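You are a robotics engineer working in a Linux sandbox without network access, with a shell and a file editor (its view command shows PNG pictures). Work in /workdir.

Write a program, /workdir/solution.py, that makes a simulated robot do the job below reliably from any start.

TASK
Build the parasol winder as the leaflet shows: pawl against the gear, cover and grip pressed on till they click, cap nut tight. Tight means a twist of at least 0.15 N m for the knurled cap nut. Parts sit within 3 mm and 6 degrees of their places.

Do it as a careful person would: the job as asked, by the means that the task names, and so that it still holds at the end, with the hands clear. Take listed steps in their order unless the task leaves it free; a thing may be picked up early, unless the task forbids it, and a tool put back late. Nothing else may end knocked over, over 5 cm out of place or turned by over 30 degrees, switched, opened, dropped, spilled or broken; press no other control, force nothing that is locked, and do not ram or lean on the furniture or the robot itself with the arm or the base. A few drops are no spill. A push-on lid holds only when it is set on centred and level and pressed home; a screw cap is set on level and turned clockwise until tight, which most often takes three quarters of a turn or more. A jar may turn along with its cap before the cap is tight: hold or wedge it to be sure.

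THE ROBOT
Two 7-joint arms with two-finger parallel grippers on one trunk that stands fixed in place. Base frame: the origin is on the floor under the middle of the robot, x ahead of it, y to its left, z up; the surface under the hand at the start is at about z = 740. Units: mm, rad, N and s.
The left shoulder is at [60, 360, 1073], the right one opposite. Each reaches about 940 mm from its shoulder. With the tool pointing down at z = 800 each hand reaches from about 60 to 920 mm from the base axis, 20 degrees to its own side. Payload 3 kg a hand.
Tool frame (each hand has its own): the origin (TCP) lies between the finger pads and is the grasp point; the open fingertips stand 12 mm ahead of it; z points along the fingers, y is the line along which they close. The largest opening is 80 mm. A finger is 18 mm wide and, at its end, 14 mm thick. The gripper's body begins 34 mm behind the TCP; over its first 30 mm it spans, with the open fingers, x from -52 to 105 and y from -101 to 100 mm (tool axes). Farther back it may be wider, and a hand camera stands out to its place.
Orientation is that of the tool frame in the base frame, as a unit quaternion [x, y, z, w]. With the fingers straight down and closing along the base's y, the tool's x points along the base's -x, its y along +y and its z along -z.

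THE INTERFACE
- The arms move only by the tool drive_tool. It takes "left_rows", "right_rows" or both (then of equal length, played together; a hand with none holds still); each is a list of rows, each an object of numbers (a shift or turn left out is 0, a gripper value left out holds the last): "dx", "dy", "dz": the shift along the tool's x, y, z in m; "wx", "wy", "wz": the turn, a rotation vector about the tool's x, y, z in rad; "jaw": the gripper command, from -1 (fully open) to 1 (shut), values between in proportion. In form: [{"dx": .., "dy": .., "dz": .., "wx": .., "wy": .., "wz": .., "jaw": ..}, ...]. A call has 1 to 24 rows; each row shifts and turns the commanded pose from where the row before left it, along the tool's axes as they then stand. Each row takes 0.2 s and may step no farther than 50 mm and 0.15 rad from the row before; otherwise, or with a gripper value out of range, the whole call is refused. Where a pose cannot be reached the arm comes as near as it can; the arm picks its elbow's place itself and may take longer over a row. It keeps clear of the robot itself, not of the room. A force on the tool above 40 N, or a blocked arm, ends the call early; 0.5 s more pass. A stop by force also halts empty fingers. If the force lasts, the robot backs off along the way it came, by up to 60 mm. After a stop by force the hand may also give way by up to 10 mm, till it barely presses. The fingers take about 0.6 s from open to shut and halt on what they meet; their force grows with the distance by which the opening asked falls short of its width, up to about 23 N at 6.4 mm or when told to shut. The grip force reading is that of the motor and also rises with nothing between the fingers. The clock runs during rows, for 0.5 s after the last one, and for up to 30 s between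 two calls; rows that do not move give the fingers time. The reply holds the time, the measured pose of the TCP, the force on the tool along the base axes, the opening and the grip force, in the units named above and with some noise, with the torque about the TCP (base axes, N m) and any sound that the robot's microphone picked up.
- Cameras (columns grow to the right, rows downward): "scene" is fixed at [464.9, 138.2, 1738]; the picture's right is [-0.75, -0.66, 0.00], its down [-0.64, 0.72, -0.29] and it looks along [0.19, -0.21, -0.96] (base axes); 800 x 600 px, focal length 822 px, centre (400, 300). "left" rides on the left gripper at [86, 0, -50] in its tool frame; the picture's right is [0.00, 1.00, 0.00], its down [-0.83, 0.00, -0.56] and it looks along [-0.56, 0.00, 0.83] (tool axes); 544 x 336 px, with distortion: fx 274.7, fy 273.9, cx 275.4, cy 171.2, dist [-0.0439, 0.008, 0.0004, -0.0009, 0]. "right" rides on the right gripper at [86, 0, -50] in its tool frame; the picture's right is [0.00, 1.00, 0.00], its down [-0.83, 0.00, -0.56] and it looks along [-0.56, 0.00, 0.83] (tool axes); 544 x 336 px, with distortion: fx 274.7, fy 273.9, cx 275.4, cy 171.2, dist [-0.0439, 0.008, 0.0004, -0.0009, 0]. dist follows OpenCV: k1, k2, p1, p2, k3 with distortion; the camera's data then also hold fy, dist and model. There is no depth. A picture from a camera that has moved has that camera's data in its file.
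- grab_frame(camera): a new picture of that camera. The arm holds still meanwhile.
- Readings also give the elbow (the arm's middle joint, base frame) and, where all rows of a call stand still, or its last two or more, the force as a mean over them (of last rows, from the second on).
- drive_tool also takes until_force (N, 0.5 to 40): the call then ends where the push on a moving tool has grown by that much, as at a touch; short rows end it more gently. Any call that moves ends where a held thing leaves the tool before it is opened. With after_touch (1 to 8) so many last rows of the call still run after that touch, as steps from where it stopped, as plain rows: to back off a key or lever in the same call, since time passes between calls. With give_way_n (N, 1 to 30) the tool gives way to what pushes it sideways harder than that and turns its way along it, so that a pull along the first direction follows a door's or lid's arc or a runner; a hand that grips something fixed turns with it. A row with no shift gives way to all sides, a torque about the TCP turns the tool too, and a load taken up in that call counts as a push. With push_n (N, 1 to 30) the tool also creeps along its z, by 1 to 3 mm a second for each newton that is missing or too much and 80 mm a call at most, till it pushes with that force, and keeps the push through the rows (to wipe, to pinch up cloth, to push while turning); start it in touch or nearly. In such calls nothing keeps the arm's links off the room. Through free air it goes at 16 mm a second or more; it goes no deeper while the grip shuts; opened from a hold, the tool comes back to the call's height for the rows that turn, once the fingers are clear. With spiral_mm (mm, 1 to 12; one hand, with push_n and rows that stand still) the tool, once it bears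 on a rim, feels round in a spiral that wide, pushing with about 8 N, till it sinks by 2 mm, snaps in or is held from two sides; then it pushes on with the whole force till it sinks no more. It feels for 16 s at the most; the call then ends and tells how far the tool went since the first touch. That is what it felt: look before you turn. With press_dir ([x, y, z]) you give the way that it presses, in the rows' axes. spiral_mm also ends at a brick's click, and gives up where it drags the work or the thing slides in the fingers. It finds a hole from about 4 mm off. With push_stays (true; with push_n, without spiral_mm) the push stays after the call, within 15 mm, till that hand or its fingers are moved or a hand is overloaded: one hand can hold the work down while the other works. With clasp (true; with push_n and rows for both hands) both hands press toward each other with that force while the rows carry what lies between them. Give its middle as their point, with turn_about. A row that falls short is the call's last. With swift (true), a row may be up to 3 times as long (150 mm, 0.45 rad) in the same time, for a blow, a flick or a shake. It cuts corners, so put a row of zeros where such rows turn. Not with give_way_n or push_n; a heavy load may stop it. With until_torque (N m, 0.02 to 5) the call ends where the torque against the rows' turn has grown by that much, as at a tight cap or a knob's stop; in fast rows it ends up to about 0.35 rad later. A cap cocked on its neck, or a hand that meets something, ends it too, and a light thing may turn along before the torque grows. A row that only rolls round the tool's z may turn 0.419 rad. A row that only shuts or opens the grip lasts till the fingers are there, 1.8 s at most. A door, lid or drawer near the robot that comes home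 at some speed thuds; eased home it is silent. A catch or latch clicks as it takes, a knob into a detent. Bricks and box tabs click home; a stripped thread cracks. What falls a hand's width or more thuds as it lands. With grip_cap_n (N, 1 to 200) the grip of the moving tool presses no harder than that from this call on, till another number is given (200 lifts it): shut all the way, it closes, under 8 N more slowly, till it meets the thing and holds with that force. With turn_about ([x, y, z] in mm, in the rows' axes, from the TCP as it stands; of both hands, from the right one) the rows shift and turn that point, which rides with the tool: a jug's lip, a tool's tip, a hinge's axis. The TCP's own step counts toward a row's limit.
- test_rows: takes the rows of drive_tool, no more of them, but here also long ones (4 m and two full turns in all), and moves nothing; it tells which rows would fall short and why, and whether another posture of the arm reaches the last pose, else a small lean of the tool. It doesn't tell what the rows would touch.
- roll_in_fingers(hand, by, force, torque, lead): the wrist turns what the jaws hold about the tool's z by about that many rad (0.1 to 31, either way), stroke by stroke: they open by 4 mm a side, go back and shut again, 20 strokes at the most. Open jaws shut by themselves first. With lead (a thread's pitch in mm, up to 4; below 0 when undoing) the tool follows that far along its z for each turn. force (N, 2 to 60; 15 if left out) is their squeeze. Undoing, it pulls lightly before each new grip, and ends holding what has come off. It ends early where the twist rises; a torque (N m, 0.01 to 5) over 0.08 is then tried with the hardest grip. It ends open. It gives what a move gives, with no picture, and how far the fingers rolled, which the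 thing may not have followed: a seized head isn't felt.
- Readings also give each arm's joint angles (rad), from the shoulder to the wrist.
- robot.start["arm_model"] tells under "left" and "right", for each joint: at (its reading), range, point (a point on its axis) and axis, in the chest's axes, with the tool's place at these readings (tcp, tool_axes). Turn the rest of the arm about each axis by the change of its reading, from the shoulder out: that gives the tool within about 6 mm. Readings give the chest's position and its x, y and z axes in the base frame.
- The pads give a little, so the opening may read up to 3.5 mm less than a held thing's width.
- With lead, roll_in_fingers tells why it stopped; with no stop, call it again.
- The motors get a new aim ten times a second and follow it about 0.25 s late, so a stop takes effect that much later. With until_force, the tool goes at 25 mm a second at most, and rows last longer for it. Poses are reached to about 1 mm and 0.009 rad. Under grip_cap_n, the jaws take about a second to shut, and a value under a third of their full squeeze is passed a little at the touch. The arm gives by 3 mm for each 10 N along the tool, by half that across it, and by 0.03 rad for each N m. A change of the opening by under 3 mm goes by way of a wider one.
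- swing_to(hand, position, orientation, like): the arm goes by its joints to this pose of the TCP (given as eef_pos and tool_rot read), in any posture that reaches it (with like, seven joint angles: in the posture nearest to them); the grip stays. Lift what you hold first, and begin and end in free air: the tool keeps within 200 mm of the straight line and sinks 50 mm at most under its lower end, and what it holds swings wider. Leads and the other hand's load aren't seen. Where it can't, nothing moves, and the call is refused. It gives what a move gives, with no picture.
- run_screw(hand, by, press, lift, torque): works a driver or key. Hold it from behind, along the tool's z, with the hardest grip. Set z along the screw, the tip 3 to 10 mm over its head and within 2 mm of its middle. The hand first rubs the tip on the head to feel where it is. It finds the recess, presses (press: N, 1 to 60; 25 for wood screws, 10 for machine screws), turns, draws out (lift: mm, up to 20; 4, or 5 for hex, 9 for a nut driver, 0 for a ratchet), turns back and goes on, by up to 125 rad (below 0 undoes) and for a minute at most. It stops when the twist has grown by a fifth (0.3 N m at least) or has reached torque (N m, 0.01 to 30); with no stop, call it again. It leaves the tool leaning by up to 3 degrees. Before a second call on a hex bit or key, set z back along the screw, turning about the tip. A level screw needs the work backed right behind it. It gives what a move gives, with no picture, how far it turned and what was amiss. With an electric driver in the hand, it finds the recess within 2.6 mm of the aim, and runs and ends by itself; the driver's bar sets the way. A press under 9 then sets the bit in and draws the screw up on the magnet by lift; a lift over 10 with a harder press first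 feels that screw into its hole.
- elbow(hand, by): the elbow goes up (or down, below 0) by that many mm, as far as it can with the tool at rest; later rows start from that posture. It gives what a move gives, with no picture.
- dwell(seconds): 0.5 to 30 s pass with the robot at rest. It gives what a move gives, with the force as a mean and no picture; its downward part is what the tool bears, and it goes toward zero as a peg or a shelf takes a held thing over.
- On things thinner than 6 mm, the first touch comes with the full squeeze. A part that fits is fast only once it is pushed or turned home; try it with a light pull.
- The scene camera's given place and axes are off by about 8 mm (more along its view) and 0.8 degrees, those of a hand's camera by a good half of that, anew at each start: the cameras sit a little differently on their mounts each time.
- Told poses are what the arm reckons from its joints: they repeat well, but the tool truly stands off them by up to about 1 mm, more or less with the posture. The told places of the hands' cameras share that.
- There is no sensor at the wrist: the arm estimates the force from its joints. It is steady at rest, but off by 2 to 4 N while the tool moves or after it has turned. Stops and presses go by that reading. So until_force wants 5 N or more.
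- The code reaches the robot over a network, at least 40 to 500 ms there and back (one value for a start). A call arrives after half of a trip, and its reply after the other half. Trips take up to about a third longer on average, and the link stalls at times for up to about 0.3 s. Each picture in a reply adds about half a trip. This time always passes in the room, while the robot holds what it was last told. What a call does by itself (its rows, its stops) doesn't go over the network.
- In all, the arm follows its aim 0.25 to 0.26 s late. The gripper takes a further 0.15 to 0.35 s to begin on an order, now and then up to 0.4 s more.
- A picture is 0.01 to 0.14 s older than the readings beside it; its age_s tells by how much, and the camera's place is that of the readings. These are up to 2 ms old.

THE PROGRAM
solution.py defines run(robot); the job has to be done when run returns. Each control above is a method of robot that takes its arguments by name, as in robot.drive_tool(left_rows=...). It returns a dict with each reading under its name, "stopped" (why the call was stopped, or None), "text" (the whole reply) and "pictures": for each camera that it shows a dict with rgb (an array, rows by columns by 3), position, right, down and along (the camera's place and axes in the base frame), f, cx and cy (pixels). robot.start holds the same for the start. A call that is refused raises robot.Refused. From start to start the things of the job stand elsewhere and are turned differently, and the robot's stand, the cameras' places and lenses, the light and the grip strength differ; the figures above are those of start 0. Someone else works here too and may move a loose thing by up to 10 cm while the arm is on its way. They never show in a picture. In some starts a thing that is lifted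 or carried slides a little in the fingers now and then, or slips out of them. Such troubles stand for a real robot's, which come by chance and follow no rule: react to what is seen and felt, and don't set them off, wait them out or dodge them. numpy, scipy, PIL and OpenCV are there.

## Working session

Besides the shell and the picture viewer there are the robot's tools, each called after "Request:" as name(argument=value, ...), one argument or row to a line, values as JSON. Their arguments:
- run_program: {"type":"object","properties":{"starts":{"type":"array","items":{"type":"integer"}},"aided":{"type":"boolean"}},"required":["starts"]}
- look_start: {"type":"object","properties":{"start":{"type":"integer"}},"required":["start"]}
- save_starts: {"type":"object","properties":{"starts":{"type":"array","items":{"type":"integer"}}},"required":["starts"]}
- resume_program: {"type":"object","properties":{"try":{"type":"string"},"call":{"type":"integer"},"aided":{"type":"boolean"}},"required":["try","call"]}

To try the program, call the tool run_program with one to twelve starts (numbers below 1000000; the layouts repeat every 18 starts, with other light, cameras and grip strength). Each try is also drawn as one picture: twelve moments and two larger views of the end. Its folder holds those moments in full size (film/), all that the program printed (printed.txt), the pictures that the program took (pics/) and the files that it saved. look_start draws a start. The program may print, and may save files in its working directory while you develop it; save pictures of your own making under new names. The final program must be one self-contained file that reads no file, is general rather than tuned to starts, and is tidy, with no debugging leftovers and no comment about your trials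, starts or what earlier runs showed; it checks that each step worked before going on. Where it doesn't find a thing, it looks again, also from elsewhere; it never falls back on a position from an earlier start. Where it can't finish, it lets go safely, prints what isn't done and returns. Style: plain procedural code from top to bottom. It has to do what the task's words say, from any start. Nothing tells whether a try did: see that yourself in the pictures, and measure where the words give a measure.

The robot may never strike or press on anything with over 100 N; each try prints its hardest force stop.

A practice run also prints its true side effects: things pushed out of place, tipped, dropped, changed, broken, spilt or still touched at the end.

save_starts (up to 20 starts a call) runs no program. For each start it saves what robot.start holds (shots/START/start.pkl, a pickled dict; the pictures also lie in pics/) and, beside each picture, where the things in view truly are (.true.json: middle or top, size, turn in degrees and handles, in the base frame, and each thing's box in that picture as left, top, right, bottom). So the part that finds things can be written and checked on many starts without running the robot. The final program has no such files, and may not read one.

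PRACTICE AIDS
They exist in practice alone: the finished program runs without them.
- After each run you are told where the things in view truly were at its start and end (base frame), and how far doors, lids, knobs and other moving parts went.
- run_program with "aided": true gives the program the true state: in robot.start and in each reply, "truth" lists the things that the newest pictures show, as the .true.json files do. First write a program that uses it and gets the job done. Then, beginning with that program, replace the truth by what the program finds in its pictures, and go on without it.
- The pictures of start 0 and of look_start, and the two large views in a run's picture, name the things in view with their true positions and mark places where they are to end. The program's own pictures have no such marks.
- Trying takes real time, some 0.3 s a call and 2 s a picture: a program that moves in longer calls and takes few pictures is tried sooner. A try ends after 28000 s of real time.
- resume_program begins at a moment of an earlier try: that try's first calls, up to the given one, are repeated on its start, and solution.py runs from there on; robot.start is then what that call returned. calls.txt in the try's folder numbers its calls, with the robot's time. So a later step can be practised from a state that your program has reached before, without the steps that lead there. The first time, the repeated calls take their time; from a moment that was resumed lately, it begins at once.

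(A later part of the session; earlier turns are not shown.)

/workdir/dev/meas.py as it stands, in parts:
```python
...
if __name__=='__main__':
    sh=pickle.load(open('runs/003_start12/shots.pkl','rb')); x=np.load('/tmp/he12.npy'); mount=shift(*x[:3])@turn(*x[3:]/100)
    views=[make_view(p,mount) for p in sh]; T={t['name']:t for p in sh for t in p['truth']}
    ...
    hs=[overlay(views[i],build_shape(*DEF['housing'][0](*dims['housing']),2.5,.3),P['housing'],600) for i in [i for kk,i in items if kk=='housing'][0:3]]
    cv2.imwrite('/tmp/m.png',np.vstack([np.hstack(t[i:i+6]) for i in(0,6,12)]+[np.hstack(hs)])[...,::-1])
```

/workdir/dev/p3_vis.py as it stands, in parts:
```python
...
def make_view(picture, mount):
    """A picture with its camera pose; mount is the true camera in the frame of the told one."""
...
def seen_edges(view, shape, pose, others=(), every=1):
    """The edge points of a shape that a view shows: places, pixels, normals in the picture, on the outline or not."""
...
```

Request:
run_program(
  starts=[1,2,3,4,6,8,9,13,16,17],
  aided=true,
)

```text
start 1: the program ran to its end; ended at 179 s after 141 calls; force stops 0; side effects: none; picture: runs/007_start1/film.png
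truly, at the start (base frame, mm): small white bush middle [546.0, 207.0, 760.0], turned -45.0 degrees; winder spindle middle [757.0, -5.0, 793.0], turned -45.0 degrees; cord spool middle [467.0, 104.0, 749.0], turned -20.0 degrees; brass ratchet gear middle [521.0, -266.0, 755.0], turned -52.0 degrees; spacer sleeve middle [619.0, 290.0, 747.0], turned 151.0 degrees; crank arm middle [575.0, -366.0, 760.0], turned -95.0 degrees; red pawl middle [707.0, -261.0, 755.0], turned -29.0 degrees; beige winder cover middle [728.0, 138.0, 772.0], turned 165.0 degrees; knurled cap nut middle [613.0, -208.0, 759.0], turned -35.0 degrees; grey crank grip middle [766.0, -242.0, 770.0], turned 36.0 degrees; winder housing middle [610.0, -30.0, 798.0], turned -90.0 degrees; winder job board middle [645.0, -30.0, 755.0], turned -90.0 degrees
truly, at the end (base frame, mm): small white bush middle [546.0, 207.0, 760.0], turned -45.0 degrees; winder spindle middle [757.0, -5.0, 793.0], turned -45.0 degrees; cord spool middle [467.0, 104.0, 749.0], turned -20.0 degrees; brass ratchet gear middle [521.0, -266.0, 755.0], turned -52.0 degrees; spacer sleeve middle [619.0, 290.0, 747.0], turned 151.0 degrees; crank arm middle [575.0, -366.0, 760.0], turned -95.0 degrees; red pawl middle [707.0, -261.0, 755.0], turned -29.0 degrees; beige winder cover middle [728.0, 138.0, 772.0], turned 165.0 degrees; knurled cap nut middle [613.0, -208.0, 759.0], turned -35.0 degrees; grey crank grip middle [766.0, -242.0, 770.0], turned 36.0 degrees

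start 2: the program ran to its end; ended at 191 s after 141 calls; force stops 0; side effects: none; picture: runs/007_start2/film.png
truly, at the start (base frame, mm): small white bush middle [713.0, 289.0, 749.0], turned -120.0 degrees; winder spindle middle [841.0, 31.0, 793.0], turned 101.0 degrees; cord spool middle [725.0, 211.0, 760.0], turned 124.0 degrees; brass ratchet gear middle [665.0, -275.0, 755.0], turned 90.0 degrees; spacer sleeve middle [610.0, -47.0, 751.0], turned 93.0 degrees; crank arm middle [840.0, -32.0, 765.0], turned -38.0 degrees; red pawl middle [798.0, -243.0, 755.0], turned -55.0 degrees; beige winder cover middle [851.0, 191.0, 772.0], turned -80.0 degrees; knurled cap nut middle [717.0, -219.0, 759.0], turned -150.0 degrees; grey crank grip middle [836.0, -309.0, 770.0], turned 178.0 degrees; winder housing middle [710.0, -30.0, 798.0], turned -90.0 degrees; winder job board middle [745.0, -30.0, 755.0], turned -90.0 degrees
truly, at the end (base frame, mm): small white bush middle [713.0, 289.0, 749.0], turned -120.0 degrees; winder spindle middle [841.0, 31.0, 793.0], turned 101.0 degrees; cord spool middle [725.0, 211.0, 760.0], turned 124.0 degrees; brass ratchet gear middle [665.0, -275.0, 755.0], turned 90.0 degrees; spacer sleeve middle [610.0, -47.0, 751.0], turned 93.0 degrees; crank arm middle [840.0, -32.0, 765.0], turned -38.0 degrees; red pawl middle [798.0, -243.0, 755.0], turned -55.0 degrees; beige winder cover middle [851.0, 191.0, 772.0], turned -80.0 degrees; knurled cap nut middle [717.0, -219.0, 759.0], turned -150.0 degrees; grey crank grip middle [836.0, -309.0, 770.0], turned 178.0 degrees

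start 3: the program ran to its end; ended at 220 s after 141 calls; force stops 0; side effects: none; picture: runs/007_start3/film.png
truly, at the start (base frame, mm): small white bush middle [508.0, 121.0, 749.0], turned 46.0 degrees; winder spindle middle [619.0, -249.0, 793.0], turned 84.0 degrees; cord spool middle [512.0, -1.0, 757.0], turned -58.0 degrees; brass ratchet gear middle [530.0, -176.0, 755.0], turned -152.0 degrees; spacer sleeve middle [530.0, 172.0, 758.0], turned 16.0 degrees; crank arm middle [712.0, -38.0, 765.0], turned -118.0 degrees; red pawl middle [655.0, -196.0, 755.0], turned 70.0 degrees; beige winder cover middle [739.0, 246.0, 772.0], turned 62.0 degrees; knurled cap nut middle [622.0, -129.0, 759.0], turned -170.0 degrees; grey crank grip middle [684.0, -263.0, 770.0], turned 110.0 degrees; winder housing middle [610.0, 20.0, 798.0], turned -90.0 degrees; winder job board middle [645.0, 20.0, 755.0], turned -90.0 degrees
truly, at the end (base frame, mm): small white bush middle [508.0, 121.0, 749.0], turned 46.0 degrees; winder spindle middle [619.0, -249.0, 793.0], turned 84.0 degrees; cord spool middle [512.0, -1.0, 757.0], turned -58.0 degrees; brass ratchet gear middle [530.0, -176.0, 755.0], turned -152.0 degrees; spacer sleeve middle [530.0, 172.0, 758.0], turned 16.0 degrees; crank arm middle [712.0, -38.0, 765.0], turned -118.0 degrees; red pawl middle [655.0, -196.0, 755.0], turned 70.0 degrees; beige winder cover middle [739.0, 246.0, 772.0], turned 62.0 degrees; knurled cap nut middle [622.0, -129.0, 759.0], turned -170.0 degrees; grey crank grip middle [684.0, -263.0, 770.0], turned 110.0 degrees

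start 4: the program ran to its end; ended at 199 s after 141 calls; force stops 0; side effects: none; picture: runs/007_start4/film.png
truly, at the start (base frame, mm): small white bush middle [722.0, 236.0, 760.0], turned -96.0 degrees; winder spindle middle [501.0, 192.0, 782.0], turned 86.0 degrees; cord spool middle [490.0, 355.0, 749.0], turned -157.0 degrees; brass ratchet gear middle [508.0, -162.0, 751.0], turned -120.0 degrees; spacer sleeve middle [735.0, 278.0, 758.0], turned 172.0 degrees; crank arm middle [625.0, -244.0, 754.0], turned 179.0 degrees; red pawl middle [619.0, -139.0, 755.0], turned -75.0 degrees; beige winder cover middle [710.0, 154.0, 772.0], turned 89.0 degrees; knurled cap nut middle [609.0, -81.0, 759.0], turned 84.0 degrees; grey crank grip middle [753.0, -144.0, 770.0], turned -44.0 degrees; winder housing middle [610.0, 70.0, 798.0], turned -90.0 degrees; winder job board middle [645.0, 70.0, 755.0], turned -90.0 degrees
truly, at the end (base frame, mm): small white bush middle [722.0, 236.0, 760.0], turned -96.0 degrees; winder spindle middle [501.0, 192.0, 782.0], turned 86.0 degrees; cord spool middle [490.0, 355.0, 749.0], turned -157.0 degrees; brass ratchet gear middle [508.0, -162.0, 751.0], turned -120.0 degrees; spacer sleeve middle [735.0, 278.0, 758.0], turned 172.0 degrees; crank arm middle [625.0, -244.0, 754.0], turned 179.0 degrees; red pawl middle [619.0, -139.0, 755.0], turned -75.0 degrees; beige winder cover middle [710.0, 154.0, 772.0], turned 89.0 degrees; knurled cap nut middle [609.0, -81.0, 759.0], turned 84.0 degrees; grey crank grip middle [753.0, -144.0, 770.0], turned -44.0 degrees

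start 6: the program ran to its end; ended at 205 s after 141 calls; force stops 0; side effects: none; picture: runs/007_start6/film.png
truly, at the start (base frame, mm): small white bush middle [526.0, 287.0, 760.0], turned 173.0 degrees; winder spindle middle [757.0, 3.0, 793.0], turned -30.0 degrees; cord spool middle [509.0, 104.0, 756.0], turned -34.0 degrees; brass ratchet gear middle [529.0, -243.0, 755.0], turned -32.0 degrees; spacer sleeve middle [696.0, 125.0, 758.0], turned -142.0 degrees; crank arm middle [706.0, -293.0, 761.0], turned -19.0 degrees; red pawl middle [642.0, -248.0, 755.0], turned 92.0 degrees; beige winder cover middle [673.0, 274.0, 772.0], turned -17.0 degrees; knurled cap nut middle [613.0, -142.0, 759.0], turned -135.0 degrees; grey crank grip middle [765.0, -210.0, 770.0], turned -19.0 degrees; winder housing middle [610.0, 20.0, 798.0], turned -90.0 degrees; winder job board middle [645.0, 20.0, 755.0], turned -90.0 degrees
truly, at the end (base frame, mm): small white bush middle [526.0, 287.0, 760.0], turned 173.0 degrees; winder spindle middle [757.0, 3.0, 793.0], turned -30.0 degrees; cord spool middle [509.0, 104.0, 756.0], turned -34.0 degrees; brass ratchet gear middle [529.0, -243.0, 755.0], turned -32.0 degrees; spacer sleeve middle [696.0, 125.0, 758.0], turned -142.0 degrees; crank arm middle [706.0, -293.0, 761.0], turned -19.0 degrees; red pawl middle [642.0, -248.0, 755.0], turned 92.0 degrees; beige winder cover middle [673.0, 274.0, 772.0], turned -17.0 degrees; knurled cap nut middle [613.0, -142.0, 759.0], turned -135.0 degrees; grey crank grip middle [765.0, -210.0, 770.0], turned -19.0 degrees

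start 8: the program ran to its end; ended at 218 s after 141 calls; force stops 0; side effects: none; picture: runs/007_start8/film.png
truly, at the start (base frame, mm): small white bush middle [560.0, -198.0, 749.0], turned 99.0 degrees; winder spindle middle [749.0, -320.0, 793.0], turned -98.0 degrees; cord spool middle [670.0, 228.0, 757.0], turned -146.0 degrees; brass ratchet gear middle [567.0, -341.0, 754.0], turned -35.0 degrees; spacer sleeve middle [808.0, -94.0, 758.0], turned -23.0 degrees; crank arm middle [832.0, -375.0, 754.0], turned 94.0 degrees; red pawl middle [653.0, -276.0, 755.0], turned 154.0 degrees; beige winder cover middle [772.0, 39.0, 772.0], turned -91.0 degrees; knurled cap nut middle [700.0, -240.0, 759.0], turned 90.0 degrees; grey crank grip middle [792.0, -279.0, 770.0], turned -175.0 degrees; winder housing middle [660.0, -80.0, 798.0], turned -90.0 degrees; winder job board middle [695.0, -80.0, 755.0], turned -90.0 degrees
truly, at the end (base frame, mm): small white bush middle [560.0, -198.0, 749.0], turned 99.0 degrees; winder spindle middle [749.0, -320.0, 793.0], turned -98.0 degrees; cord spool middle [670.0, 228.0, 757.0], turned -146.0 degrees; brass ratchet gear middle [567.0, -341.0, 754.0], turned -35.0 degrees; spacer sleeve middle [808.0, -94.0, 758.0], turned -23.0 degrees; crank arm middle [832.0, -375.0, 754.0], turned 94.0 degrees; red pawl middle [653.0, -276.0, 755.0], turned 154.0 degrees; beige winder cover middle [772.0, 39.0, 772.0], turned -91.0 degrees; knurled cap nut middle [700.0, -240.0, 759.0], turned 90.0 degrees; grey crank grip middle [792.0, -279.0, 770.0], turned -175.0 degrees

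start 9: the program ran to its end; ended at 190 s after 141 calls; force stops 0; side effects: none; picture: runs/007_start9/film.png
truly, at the start (base frame, mm): small white bush middle [779.0, 277.0, 749.0], turned -123.0 degrees; winder spindle middle [526.0, 150.0, 793.0], turned 93.0 degrees; cord spool middle [769.0, -11.0, 760.0], turned 100.0 degrees; brass ratchet gear middle [361.0, -80.0, 744.0], turned -73.0 degrees; spacer sleeve middle [509.0, 22.0, 752.0], turned -112.0 degrees; crank arm middle [481.0, -135.0, 754.0], turned -109.0 degrees; red pawl middle [634.0, -238.0, 755.0], turned 48.0 degrees; beige winder cover middle [742.0, 180.0, 772.0], turned -65.0 degrees; knurled cap nut middle [616.0, -140.0, 759.0], turned -64.0 degrees; grey crank grip middle [694.0, -207.0, 770.0], turned -85.0 degrees; winder housing middle [610.0, 20.0, 798.0], turned -90.0 degrees; winder job board middle [645.0, 20.0, 755.0], turned -90.0 degrees
truly, at the end (base frame, mm): small white bush middle [779.0, 277.0, 749.0], turned -123.0 degrees; winder spindle middle [526.0, 150.0, 793.0], turned 93.0 degrees; cord spool middle [769.0, -11.0, 760.0], turned 100.0 degrees; brass ratchet gear middle [361.0, -80.0, 744.0], turned -73.0 degrees; spacer sleeve middle [509.0, 22.0, 752.0], turned -112.0 degrees; crank arm middle [481.0, -135.0, 754.0], turned -109.0 degrees; red pawl middle [634.0, -238.0, 755.0], turned 48.0 degrees; beige winder cover middle [742.0, 180.0, 772.0], turned -65.0 degrees; knurled cap nut middle [616.0, -140.0, 759.0], turned -64.0 degrees; grey crank grip middle [694.0, -207.0, 770.0], turned -85.0 degrees

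start 13: the program ran to its end; ended at 175 s after 141 calls; force stops 0; side effects: none; picture: runs/007_start13/film.png
truly, at the start (base frame, mm): small white bush middle [716.0, 298.0, 760.0], turned -38.0 degrees; winder spindle middle [718.0, 119.0, 793.0], turned 98.0 degrees; cord spool middle [725.0, 53.0, 760.0], turned 119.0 degrees; brass ratchet gear middle [428.0, -177.0, 744.0], turned -152.0 degrees; spacer sleeve middle [781.0, 173.0, 752.0], turned 57.0 degrees; crank arm middle [486.0, -36.0, 760.0], turned 151.0 degrees; red pawl middle [637.0, -262.0, 755.0], turned -51.0 degrees; beige winder cover middle [720.0, 210.0, 772.0], turned -90.0 degrees; knurled cap nut middle [532.0, -151.0, 759.0], turned 152.0 degrees; grey crank grip middle [682.0, -207.0, 770.0], turned 167.0 degrees; winder housing middle [610.0, 20.0, 798.0], turned -90.0 degrees; winder job board middle [645.0, 20.0, 755.0], turned -90.0 degrees
truly, at the end (base frame, mm): small white bush middle [716.0, 298.0, 760.0], turned -38.0 degrees; winder spindle middle [718.0, 119.0, 793.0], turned 98.0 degrees; cord spool middle [725.0, 53.0, 760.0], turned 119.0 degrees; brass ratchet gear middle [428.0, -177.0, 744.0], turned -152.0 degrees; spacer sleeve middle [781.0, 173.0, 752.0], turned 57.0 degrees; crank arm middle [486.0, -36.0, 760.0], turned 151.0 degrees; red pawl middle [637.0, -262.0, 755.0], turned -51.0 degrees; beige winder cover middle [720.0, 210.0, 772.0], turned -90.0 degrees; knurled cap nut middle [532.0, -151.0, 759.0], turned 152.0 degrees; grey crank grip middle [682.0, -207.0, 770.0], turned 167.0 degrees

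start 16: the program ran to its end; ended at 173 s after 141 calls; force stops 0; side effects: none; picture: runs/007_start16/film.png
truly, at the start (base frame, mm): small white bush middle [723.0, -5.0, 760.0], turned 104.0 degrees; winder spindle middle [605.0, -337.0, 782.0], turned -118.0 degrees; cord spool middle [530.0, 233.0, 760.0], turned -109.0 degrees; brass ratchet gear middle [372.0, -133.0, 744.0], turned -18.0 degrees; spacer sleeve middle [533.0, 301.0, 747.0], turned -94.0 degrees; crank arm middle [751.0, -189.0, 765.0], turned -147.0 degrees; red pawl middle [664.0, -252.0, 755.0], turned -150.0 degrees; beige winder cover middle [687.0, 178.0, 772.0], turned -59.0 degrees; knurled cap nut middle [638.0, -167.0, 759.0], turned 33.0 degrees; grey crank grip middle [763.0, -296.0, 770.0], turned 10.0 degrees; winder housing middle [610.0, -30.0, 798.0], turned -90.0 degrees; winder job board middle [645.0, -30.0, 755.0], turned -90.0 degrees; winder leaflet middle [924.0, -40.0, 873.0], turned -92.0 degrees
truly, at the end (base frame, mm): small white bush middle [723.0, -5.0, 760.0], turned 104.0 degrees; winder spindle middle [605.0, -337.0, 782.0], turned -118.0 degrees; cord spool middle [530.0, 233.0, 760.0], turned -109.0 degrees; brass ratchet gear middle [372.0, -133.0, 744.0], turned -18.0 degrees; spacer sleeve middle [533.0, 301.0, 747.0], turned -94.0 degrees; crank arm middle [751.0, -189.0, 765.0], turned -147.0 degrees; red pawl middle [664.0, -252.0, 755.0], turned -150.0 degrees; beige winder cover middle [687.0, 178.0, 772.0], turned -59.0 degrees; knurled cap nut middle [638.0, -167.0, 759.0], turned 33.0 degrees; grey crank grip middle [763.0, -296.0, 770.0], turned 10.0 degrees

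start 17: the program ran to its end; ended at 215 s after 141 calls; force stops 0; side effects: none; picture: runs/007_start17/film.png
truly, at the start (base frame, mm): small white bush middle [694.0, -37.0, 760.0], turned 98.0 degrees; winder spindle middle [633.0, -282.0, 793.0], turned 35.0 degrees; cord spool middle [494.0, 20.0, 749.0], turned 13.0 degrees; brass ratchet gear middle [553.0, -361.0, 755.0], turned 168.0 degrees; spacer sleeve middle [556.0, 231.0, 752.0], turned 109.0 degrees; crank arm middle [495.0, -125.0, 760.0], turned -124.0 degrees; red pawl middle [684.0, -316.0, 755.0], turned -171.0 degrees; beige winder cover middle [712.0, 127.0, 772.0], turned -100.0 degrees; knurled cap nut middle [670.0, -218.0, 759.0], turned 81.0 degrees; grey crank grip middle [767.0, -278.0, 770.0], turned -74.0 degrees; winder housing middle [610.0, -80.0, 798.0], turned -90.0 degrees; winder job board middle [645.0, -80.0, 755.0], turned -90.0 degrees; winder leaflet middle [920.0, -171.0, 873.0], turned -92.0 degrees
truly, at the end (base frame, mm): small white bush middle [694.0, -37.0, 760.0], turned 98.0 degrees; winder spindle middle [633.0, -282.0, 793.0], turned 35.0 degrees; cord spool middle [494.0, 20.0, 749.0], turned 13.0 degrees; brass ratchet gear middle [553.0, -361.0, 755.0], turned 168.0 degrees; spacer sleeve middle [556.0, 231.0, 752.0], turned 109.0 degrees; crank arm middle [495.0, -125.0, 760.0], turned -124.0 degrees; red pawl middle [684.0, -316.0, 755.0], turned -171.0 degrees; beige winder cover middle [712.0, 127.0, 772.0], turned -100.0 degrees; knurled cap nut middle [670.0, -218.0, 759.0], turned 81.0 degrees; grey crank grip middle [767.0, -278.0, 770.0], turned -74.0 degrees
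```

```bash
cd /workdir; for d in runs/007*; do echo $d $(grep -c True $d/printed.txt); grep -v '^$' $d/printed.txt | grep -v True | cut -c1-250; done
```

```text
runs/007_start1 48
skip [350. 290. 925.]
skip [ 350. -290.  925.]
99.67054796218872
runs/007_start13 48
skip [350. 290. 925.]
skip [ 350. -290.  925.]
96.02085399627686
runs/007_start16 48
skip [350. 290. 925.]
skip [ 350. -290.  925.]
99.98071455955505
runs/007_start17 48
skip [350. 290. 925.]
skip [ 350. -290.  925.]
115.6060140132904
runs/007_start2 48
skip [350. 290. 925.]
skip [ 350. -290.  925.]
105.39662003517151
runs/007_start3 48
skip [350. 290. 925.]
skip [ 350. -290.  925.]
107.67465686798096
runs/007_start4 48
skip [350. 290. 925.]
skip [ 350. -290.  925.]
103.8058910369873
runs/007_start6 48
skip [350. 290. 925.]
skip [ 350. -290.  925.]
109.57020139694214
runs/007_start8 48
skip [350. 290. 925.]
skip [ 350. -290.  925.]
117.43121862411499
runs/007_start9 48
skip [350. 290. 925.]
skip [ 350. -290.  925.]
106.09333872795105
```

```bash
cd /workdir; cat > dev/common.py <<'E'
import pickle,sys,glob,json,time,os
for f in sorted(glob.glob('/workdir/dev/p[0-9]*.py')): exec(compile(open(f).read(),f,'exec'))
np.set_printoptions(precision=2,suppress=True,linewidth=190)
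DATA={int(d.split('start')[1]):d for d in sorted(glob.glob('/workdir/runs/006*')+glob.glob('/workdir/runs/007*'))}
def load(s):
    sh=pickle.load(open(DATA[s]+'/shots.pkl','rb'))
    T={t['name']:t for p in sh for t in p['truth']}
    return sh,T
def overlay(v,shape,T,S=300,g=.7,others=(),pad=8):
    pts,px,n,o=seen_edges(v,shape,T,others)
    if len(px)==0: return np.zeros((S,S,3),np.uint8)
    c=(px.min(0)+px.max(0))/2; h=np.ptp(px,axis=0).max()/2+pad; s=S/2/h
    M=np.array([[-s,0,S/2+s*c[0]],[0,-s,S/2+s*c[1]]])
    a=cv2.warpAffine((255*(v['rgb']/255)**g).astype('u1'),M,(S,S),flags=cv2.INTER_CUBIC)
    for p,oo in zip(px@M[:,:2].T+M[:,2],o): cv2.circle(a,(int(p[0]*8),int(p[1]*8)),5,(0,255,0) if oo else (255,0,255),-1,cv2.LINE_AA,3)
    return a
def sheet(t,n,out='/tmp/m.png'):
    t=list(t)+[np.zeros_like(t[0])]*(-len(t)%n)
    cv2.imwrite(out,np.vstack([np.hstack(t[i:i+n]) for i in range(0,len(t),n)])[...,::-1])
def label(a,s):
    a=np.ascontiguousarray(a); cv2.putText(a,s,(2,12),0,.42,(0,0,0),3); cv2.putText(a,s,(2,12),0,.42,(255,255,0),1); return a
E
cat > /tmp/a.py <<'E'
exec(open('dev/common.py').read())
t=[]
for s,idx in ((5,(3,9,11)),(9,(1,3,15)),(13,(3,6,14)),(16,(1,9,4)),(4,(1,14,9))):
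    sh,T=load(s); sv=[p for p in sh if p['tag']=='survey']
    t+=[sv[i]['rgb'][::-1,::-1] for i in idx]
sheet(t,3)
for s in DATA:
    sh,T=load(s); print(s,T.get('winder leaflet',{}).get('centre'),T.get('winder leaflet',{}).get('yaw'),T['winder job board']['centre'],[round(make_view(sh[i],np.eye(4))['grain'],4) for i in(2,10,27,35)])
E
python3 /tmp/a.py
```

```text
0 [974.0, 1.0, 873.0] -88.0 [695.0, -30.0, 755.0] [0.0065, 0.0093, 0.0072, 0.0071]
2 [1016.0, -54.0, 873.0] -90.0 [745.0, -30.0, 755.0] [0.0117, 0.0157, 0.0065, 0.0071]
5 [971.0, -43.0, 873.0] -92.0 [695.0, -30.0, 755.0] [0.011, 0.0139, 0.0132, 0.0074]
1 [926.0, -25.0, 873.0] -92.0 [645.0, -30.0, 755.0] [0.0063, 0.009, 0.0098, 0.0111]
13 [930.0, -20.0, 873.0] -90.0 [645.0, 20.0, 755.0] [0.0135, 0.0175, 0.0069, 0.0115]
16 [924.0, -40.0, 873.0] -92.0 [645.0, -30.0, 755.0] [0.0129, 0.0157, 0.0121, 0.0075]
17 [920.0, -171.0, 873.0] -92.0 [645.0, -80.0, 755.0] [0.0062, 0.0102, 0.0132, 0.0089]
3 [887.0, -48.0, 873.0] -89.0 [645.0, 20.0, 755.0] [0.0099, 0.0125, 0.013, 0.0113]
4 [932.0, 116.0, 873.0] -90.0 [645.0, 70.0, 755.0] [0.0085, 0.0108, 0.0067, 0.0123]
6 [908.0, -92.0, 873.0] -87.0 [645.0, 20.0, 755.0] [0.0087, 0.011, 0.0073, 0.011]
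8 [967.0, -25.0, 873.0] -88.0 [695.0, -80.0, 755.0] [0.0064, 0.0102, 0.0117, 0.0089]
9 [918.0, 13.0, 873.0] -86.0 [645.0, 20.0, 755.0] [0.01, 0.0115, 0.0126, 0.0161]
```

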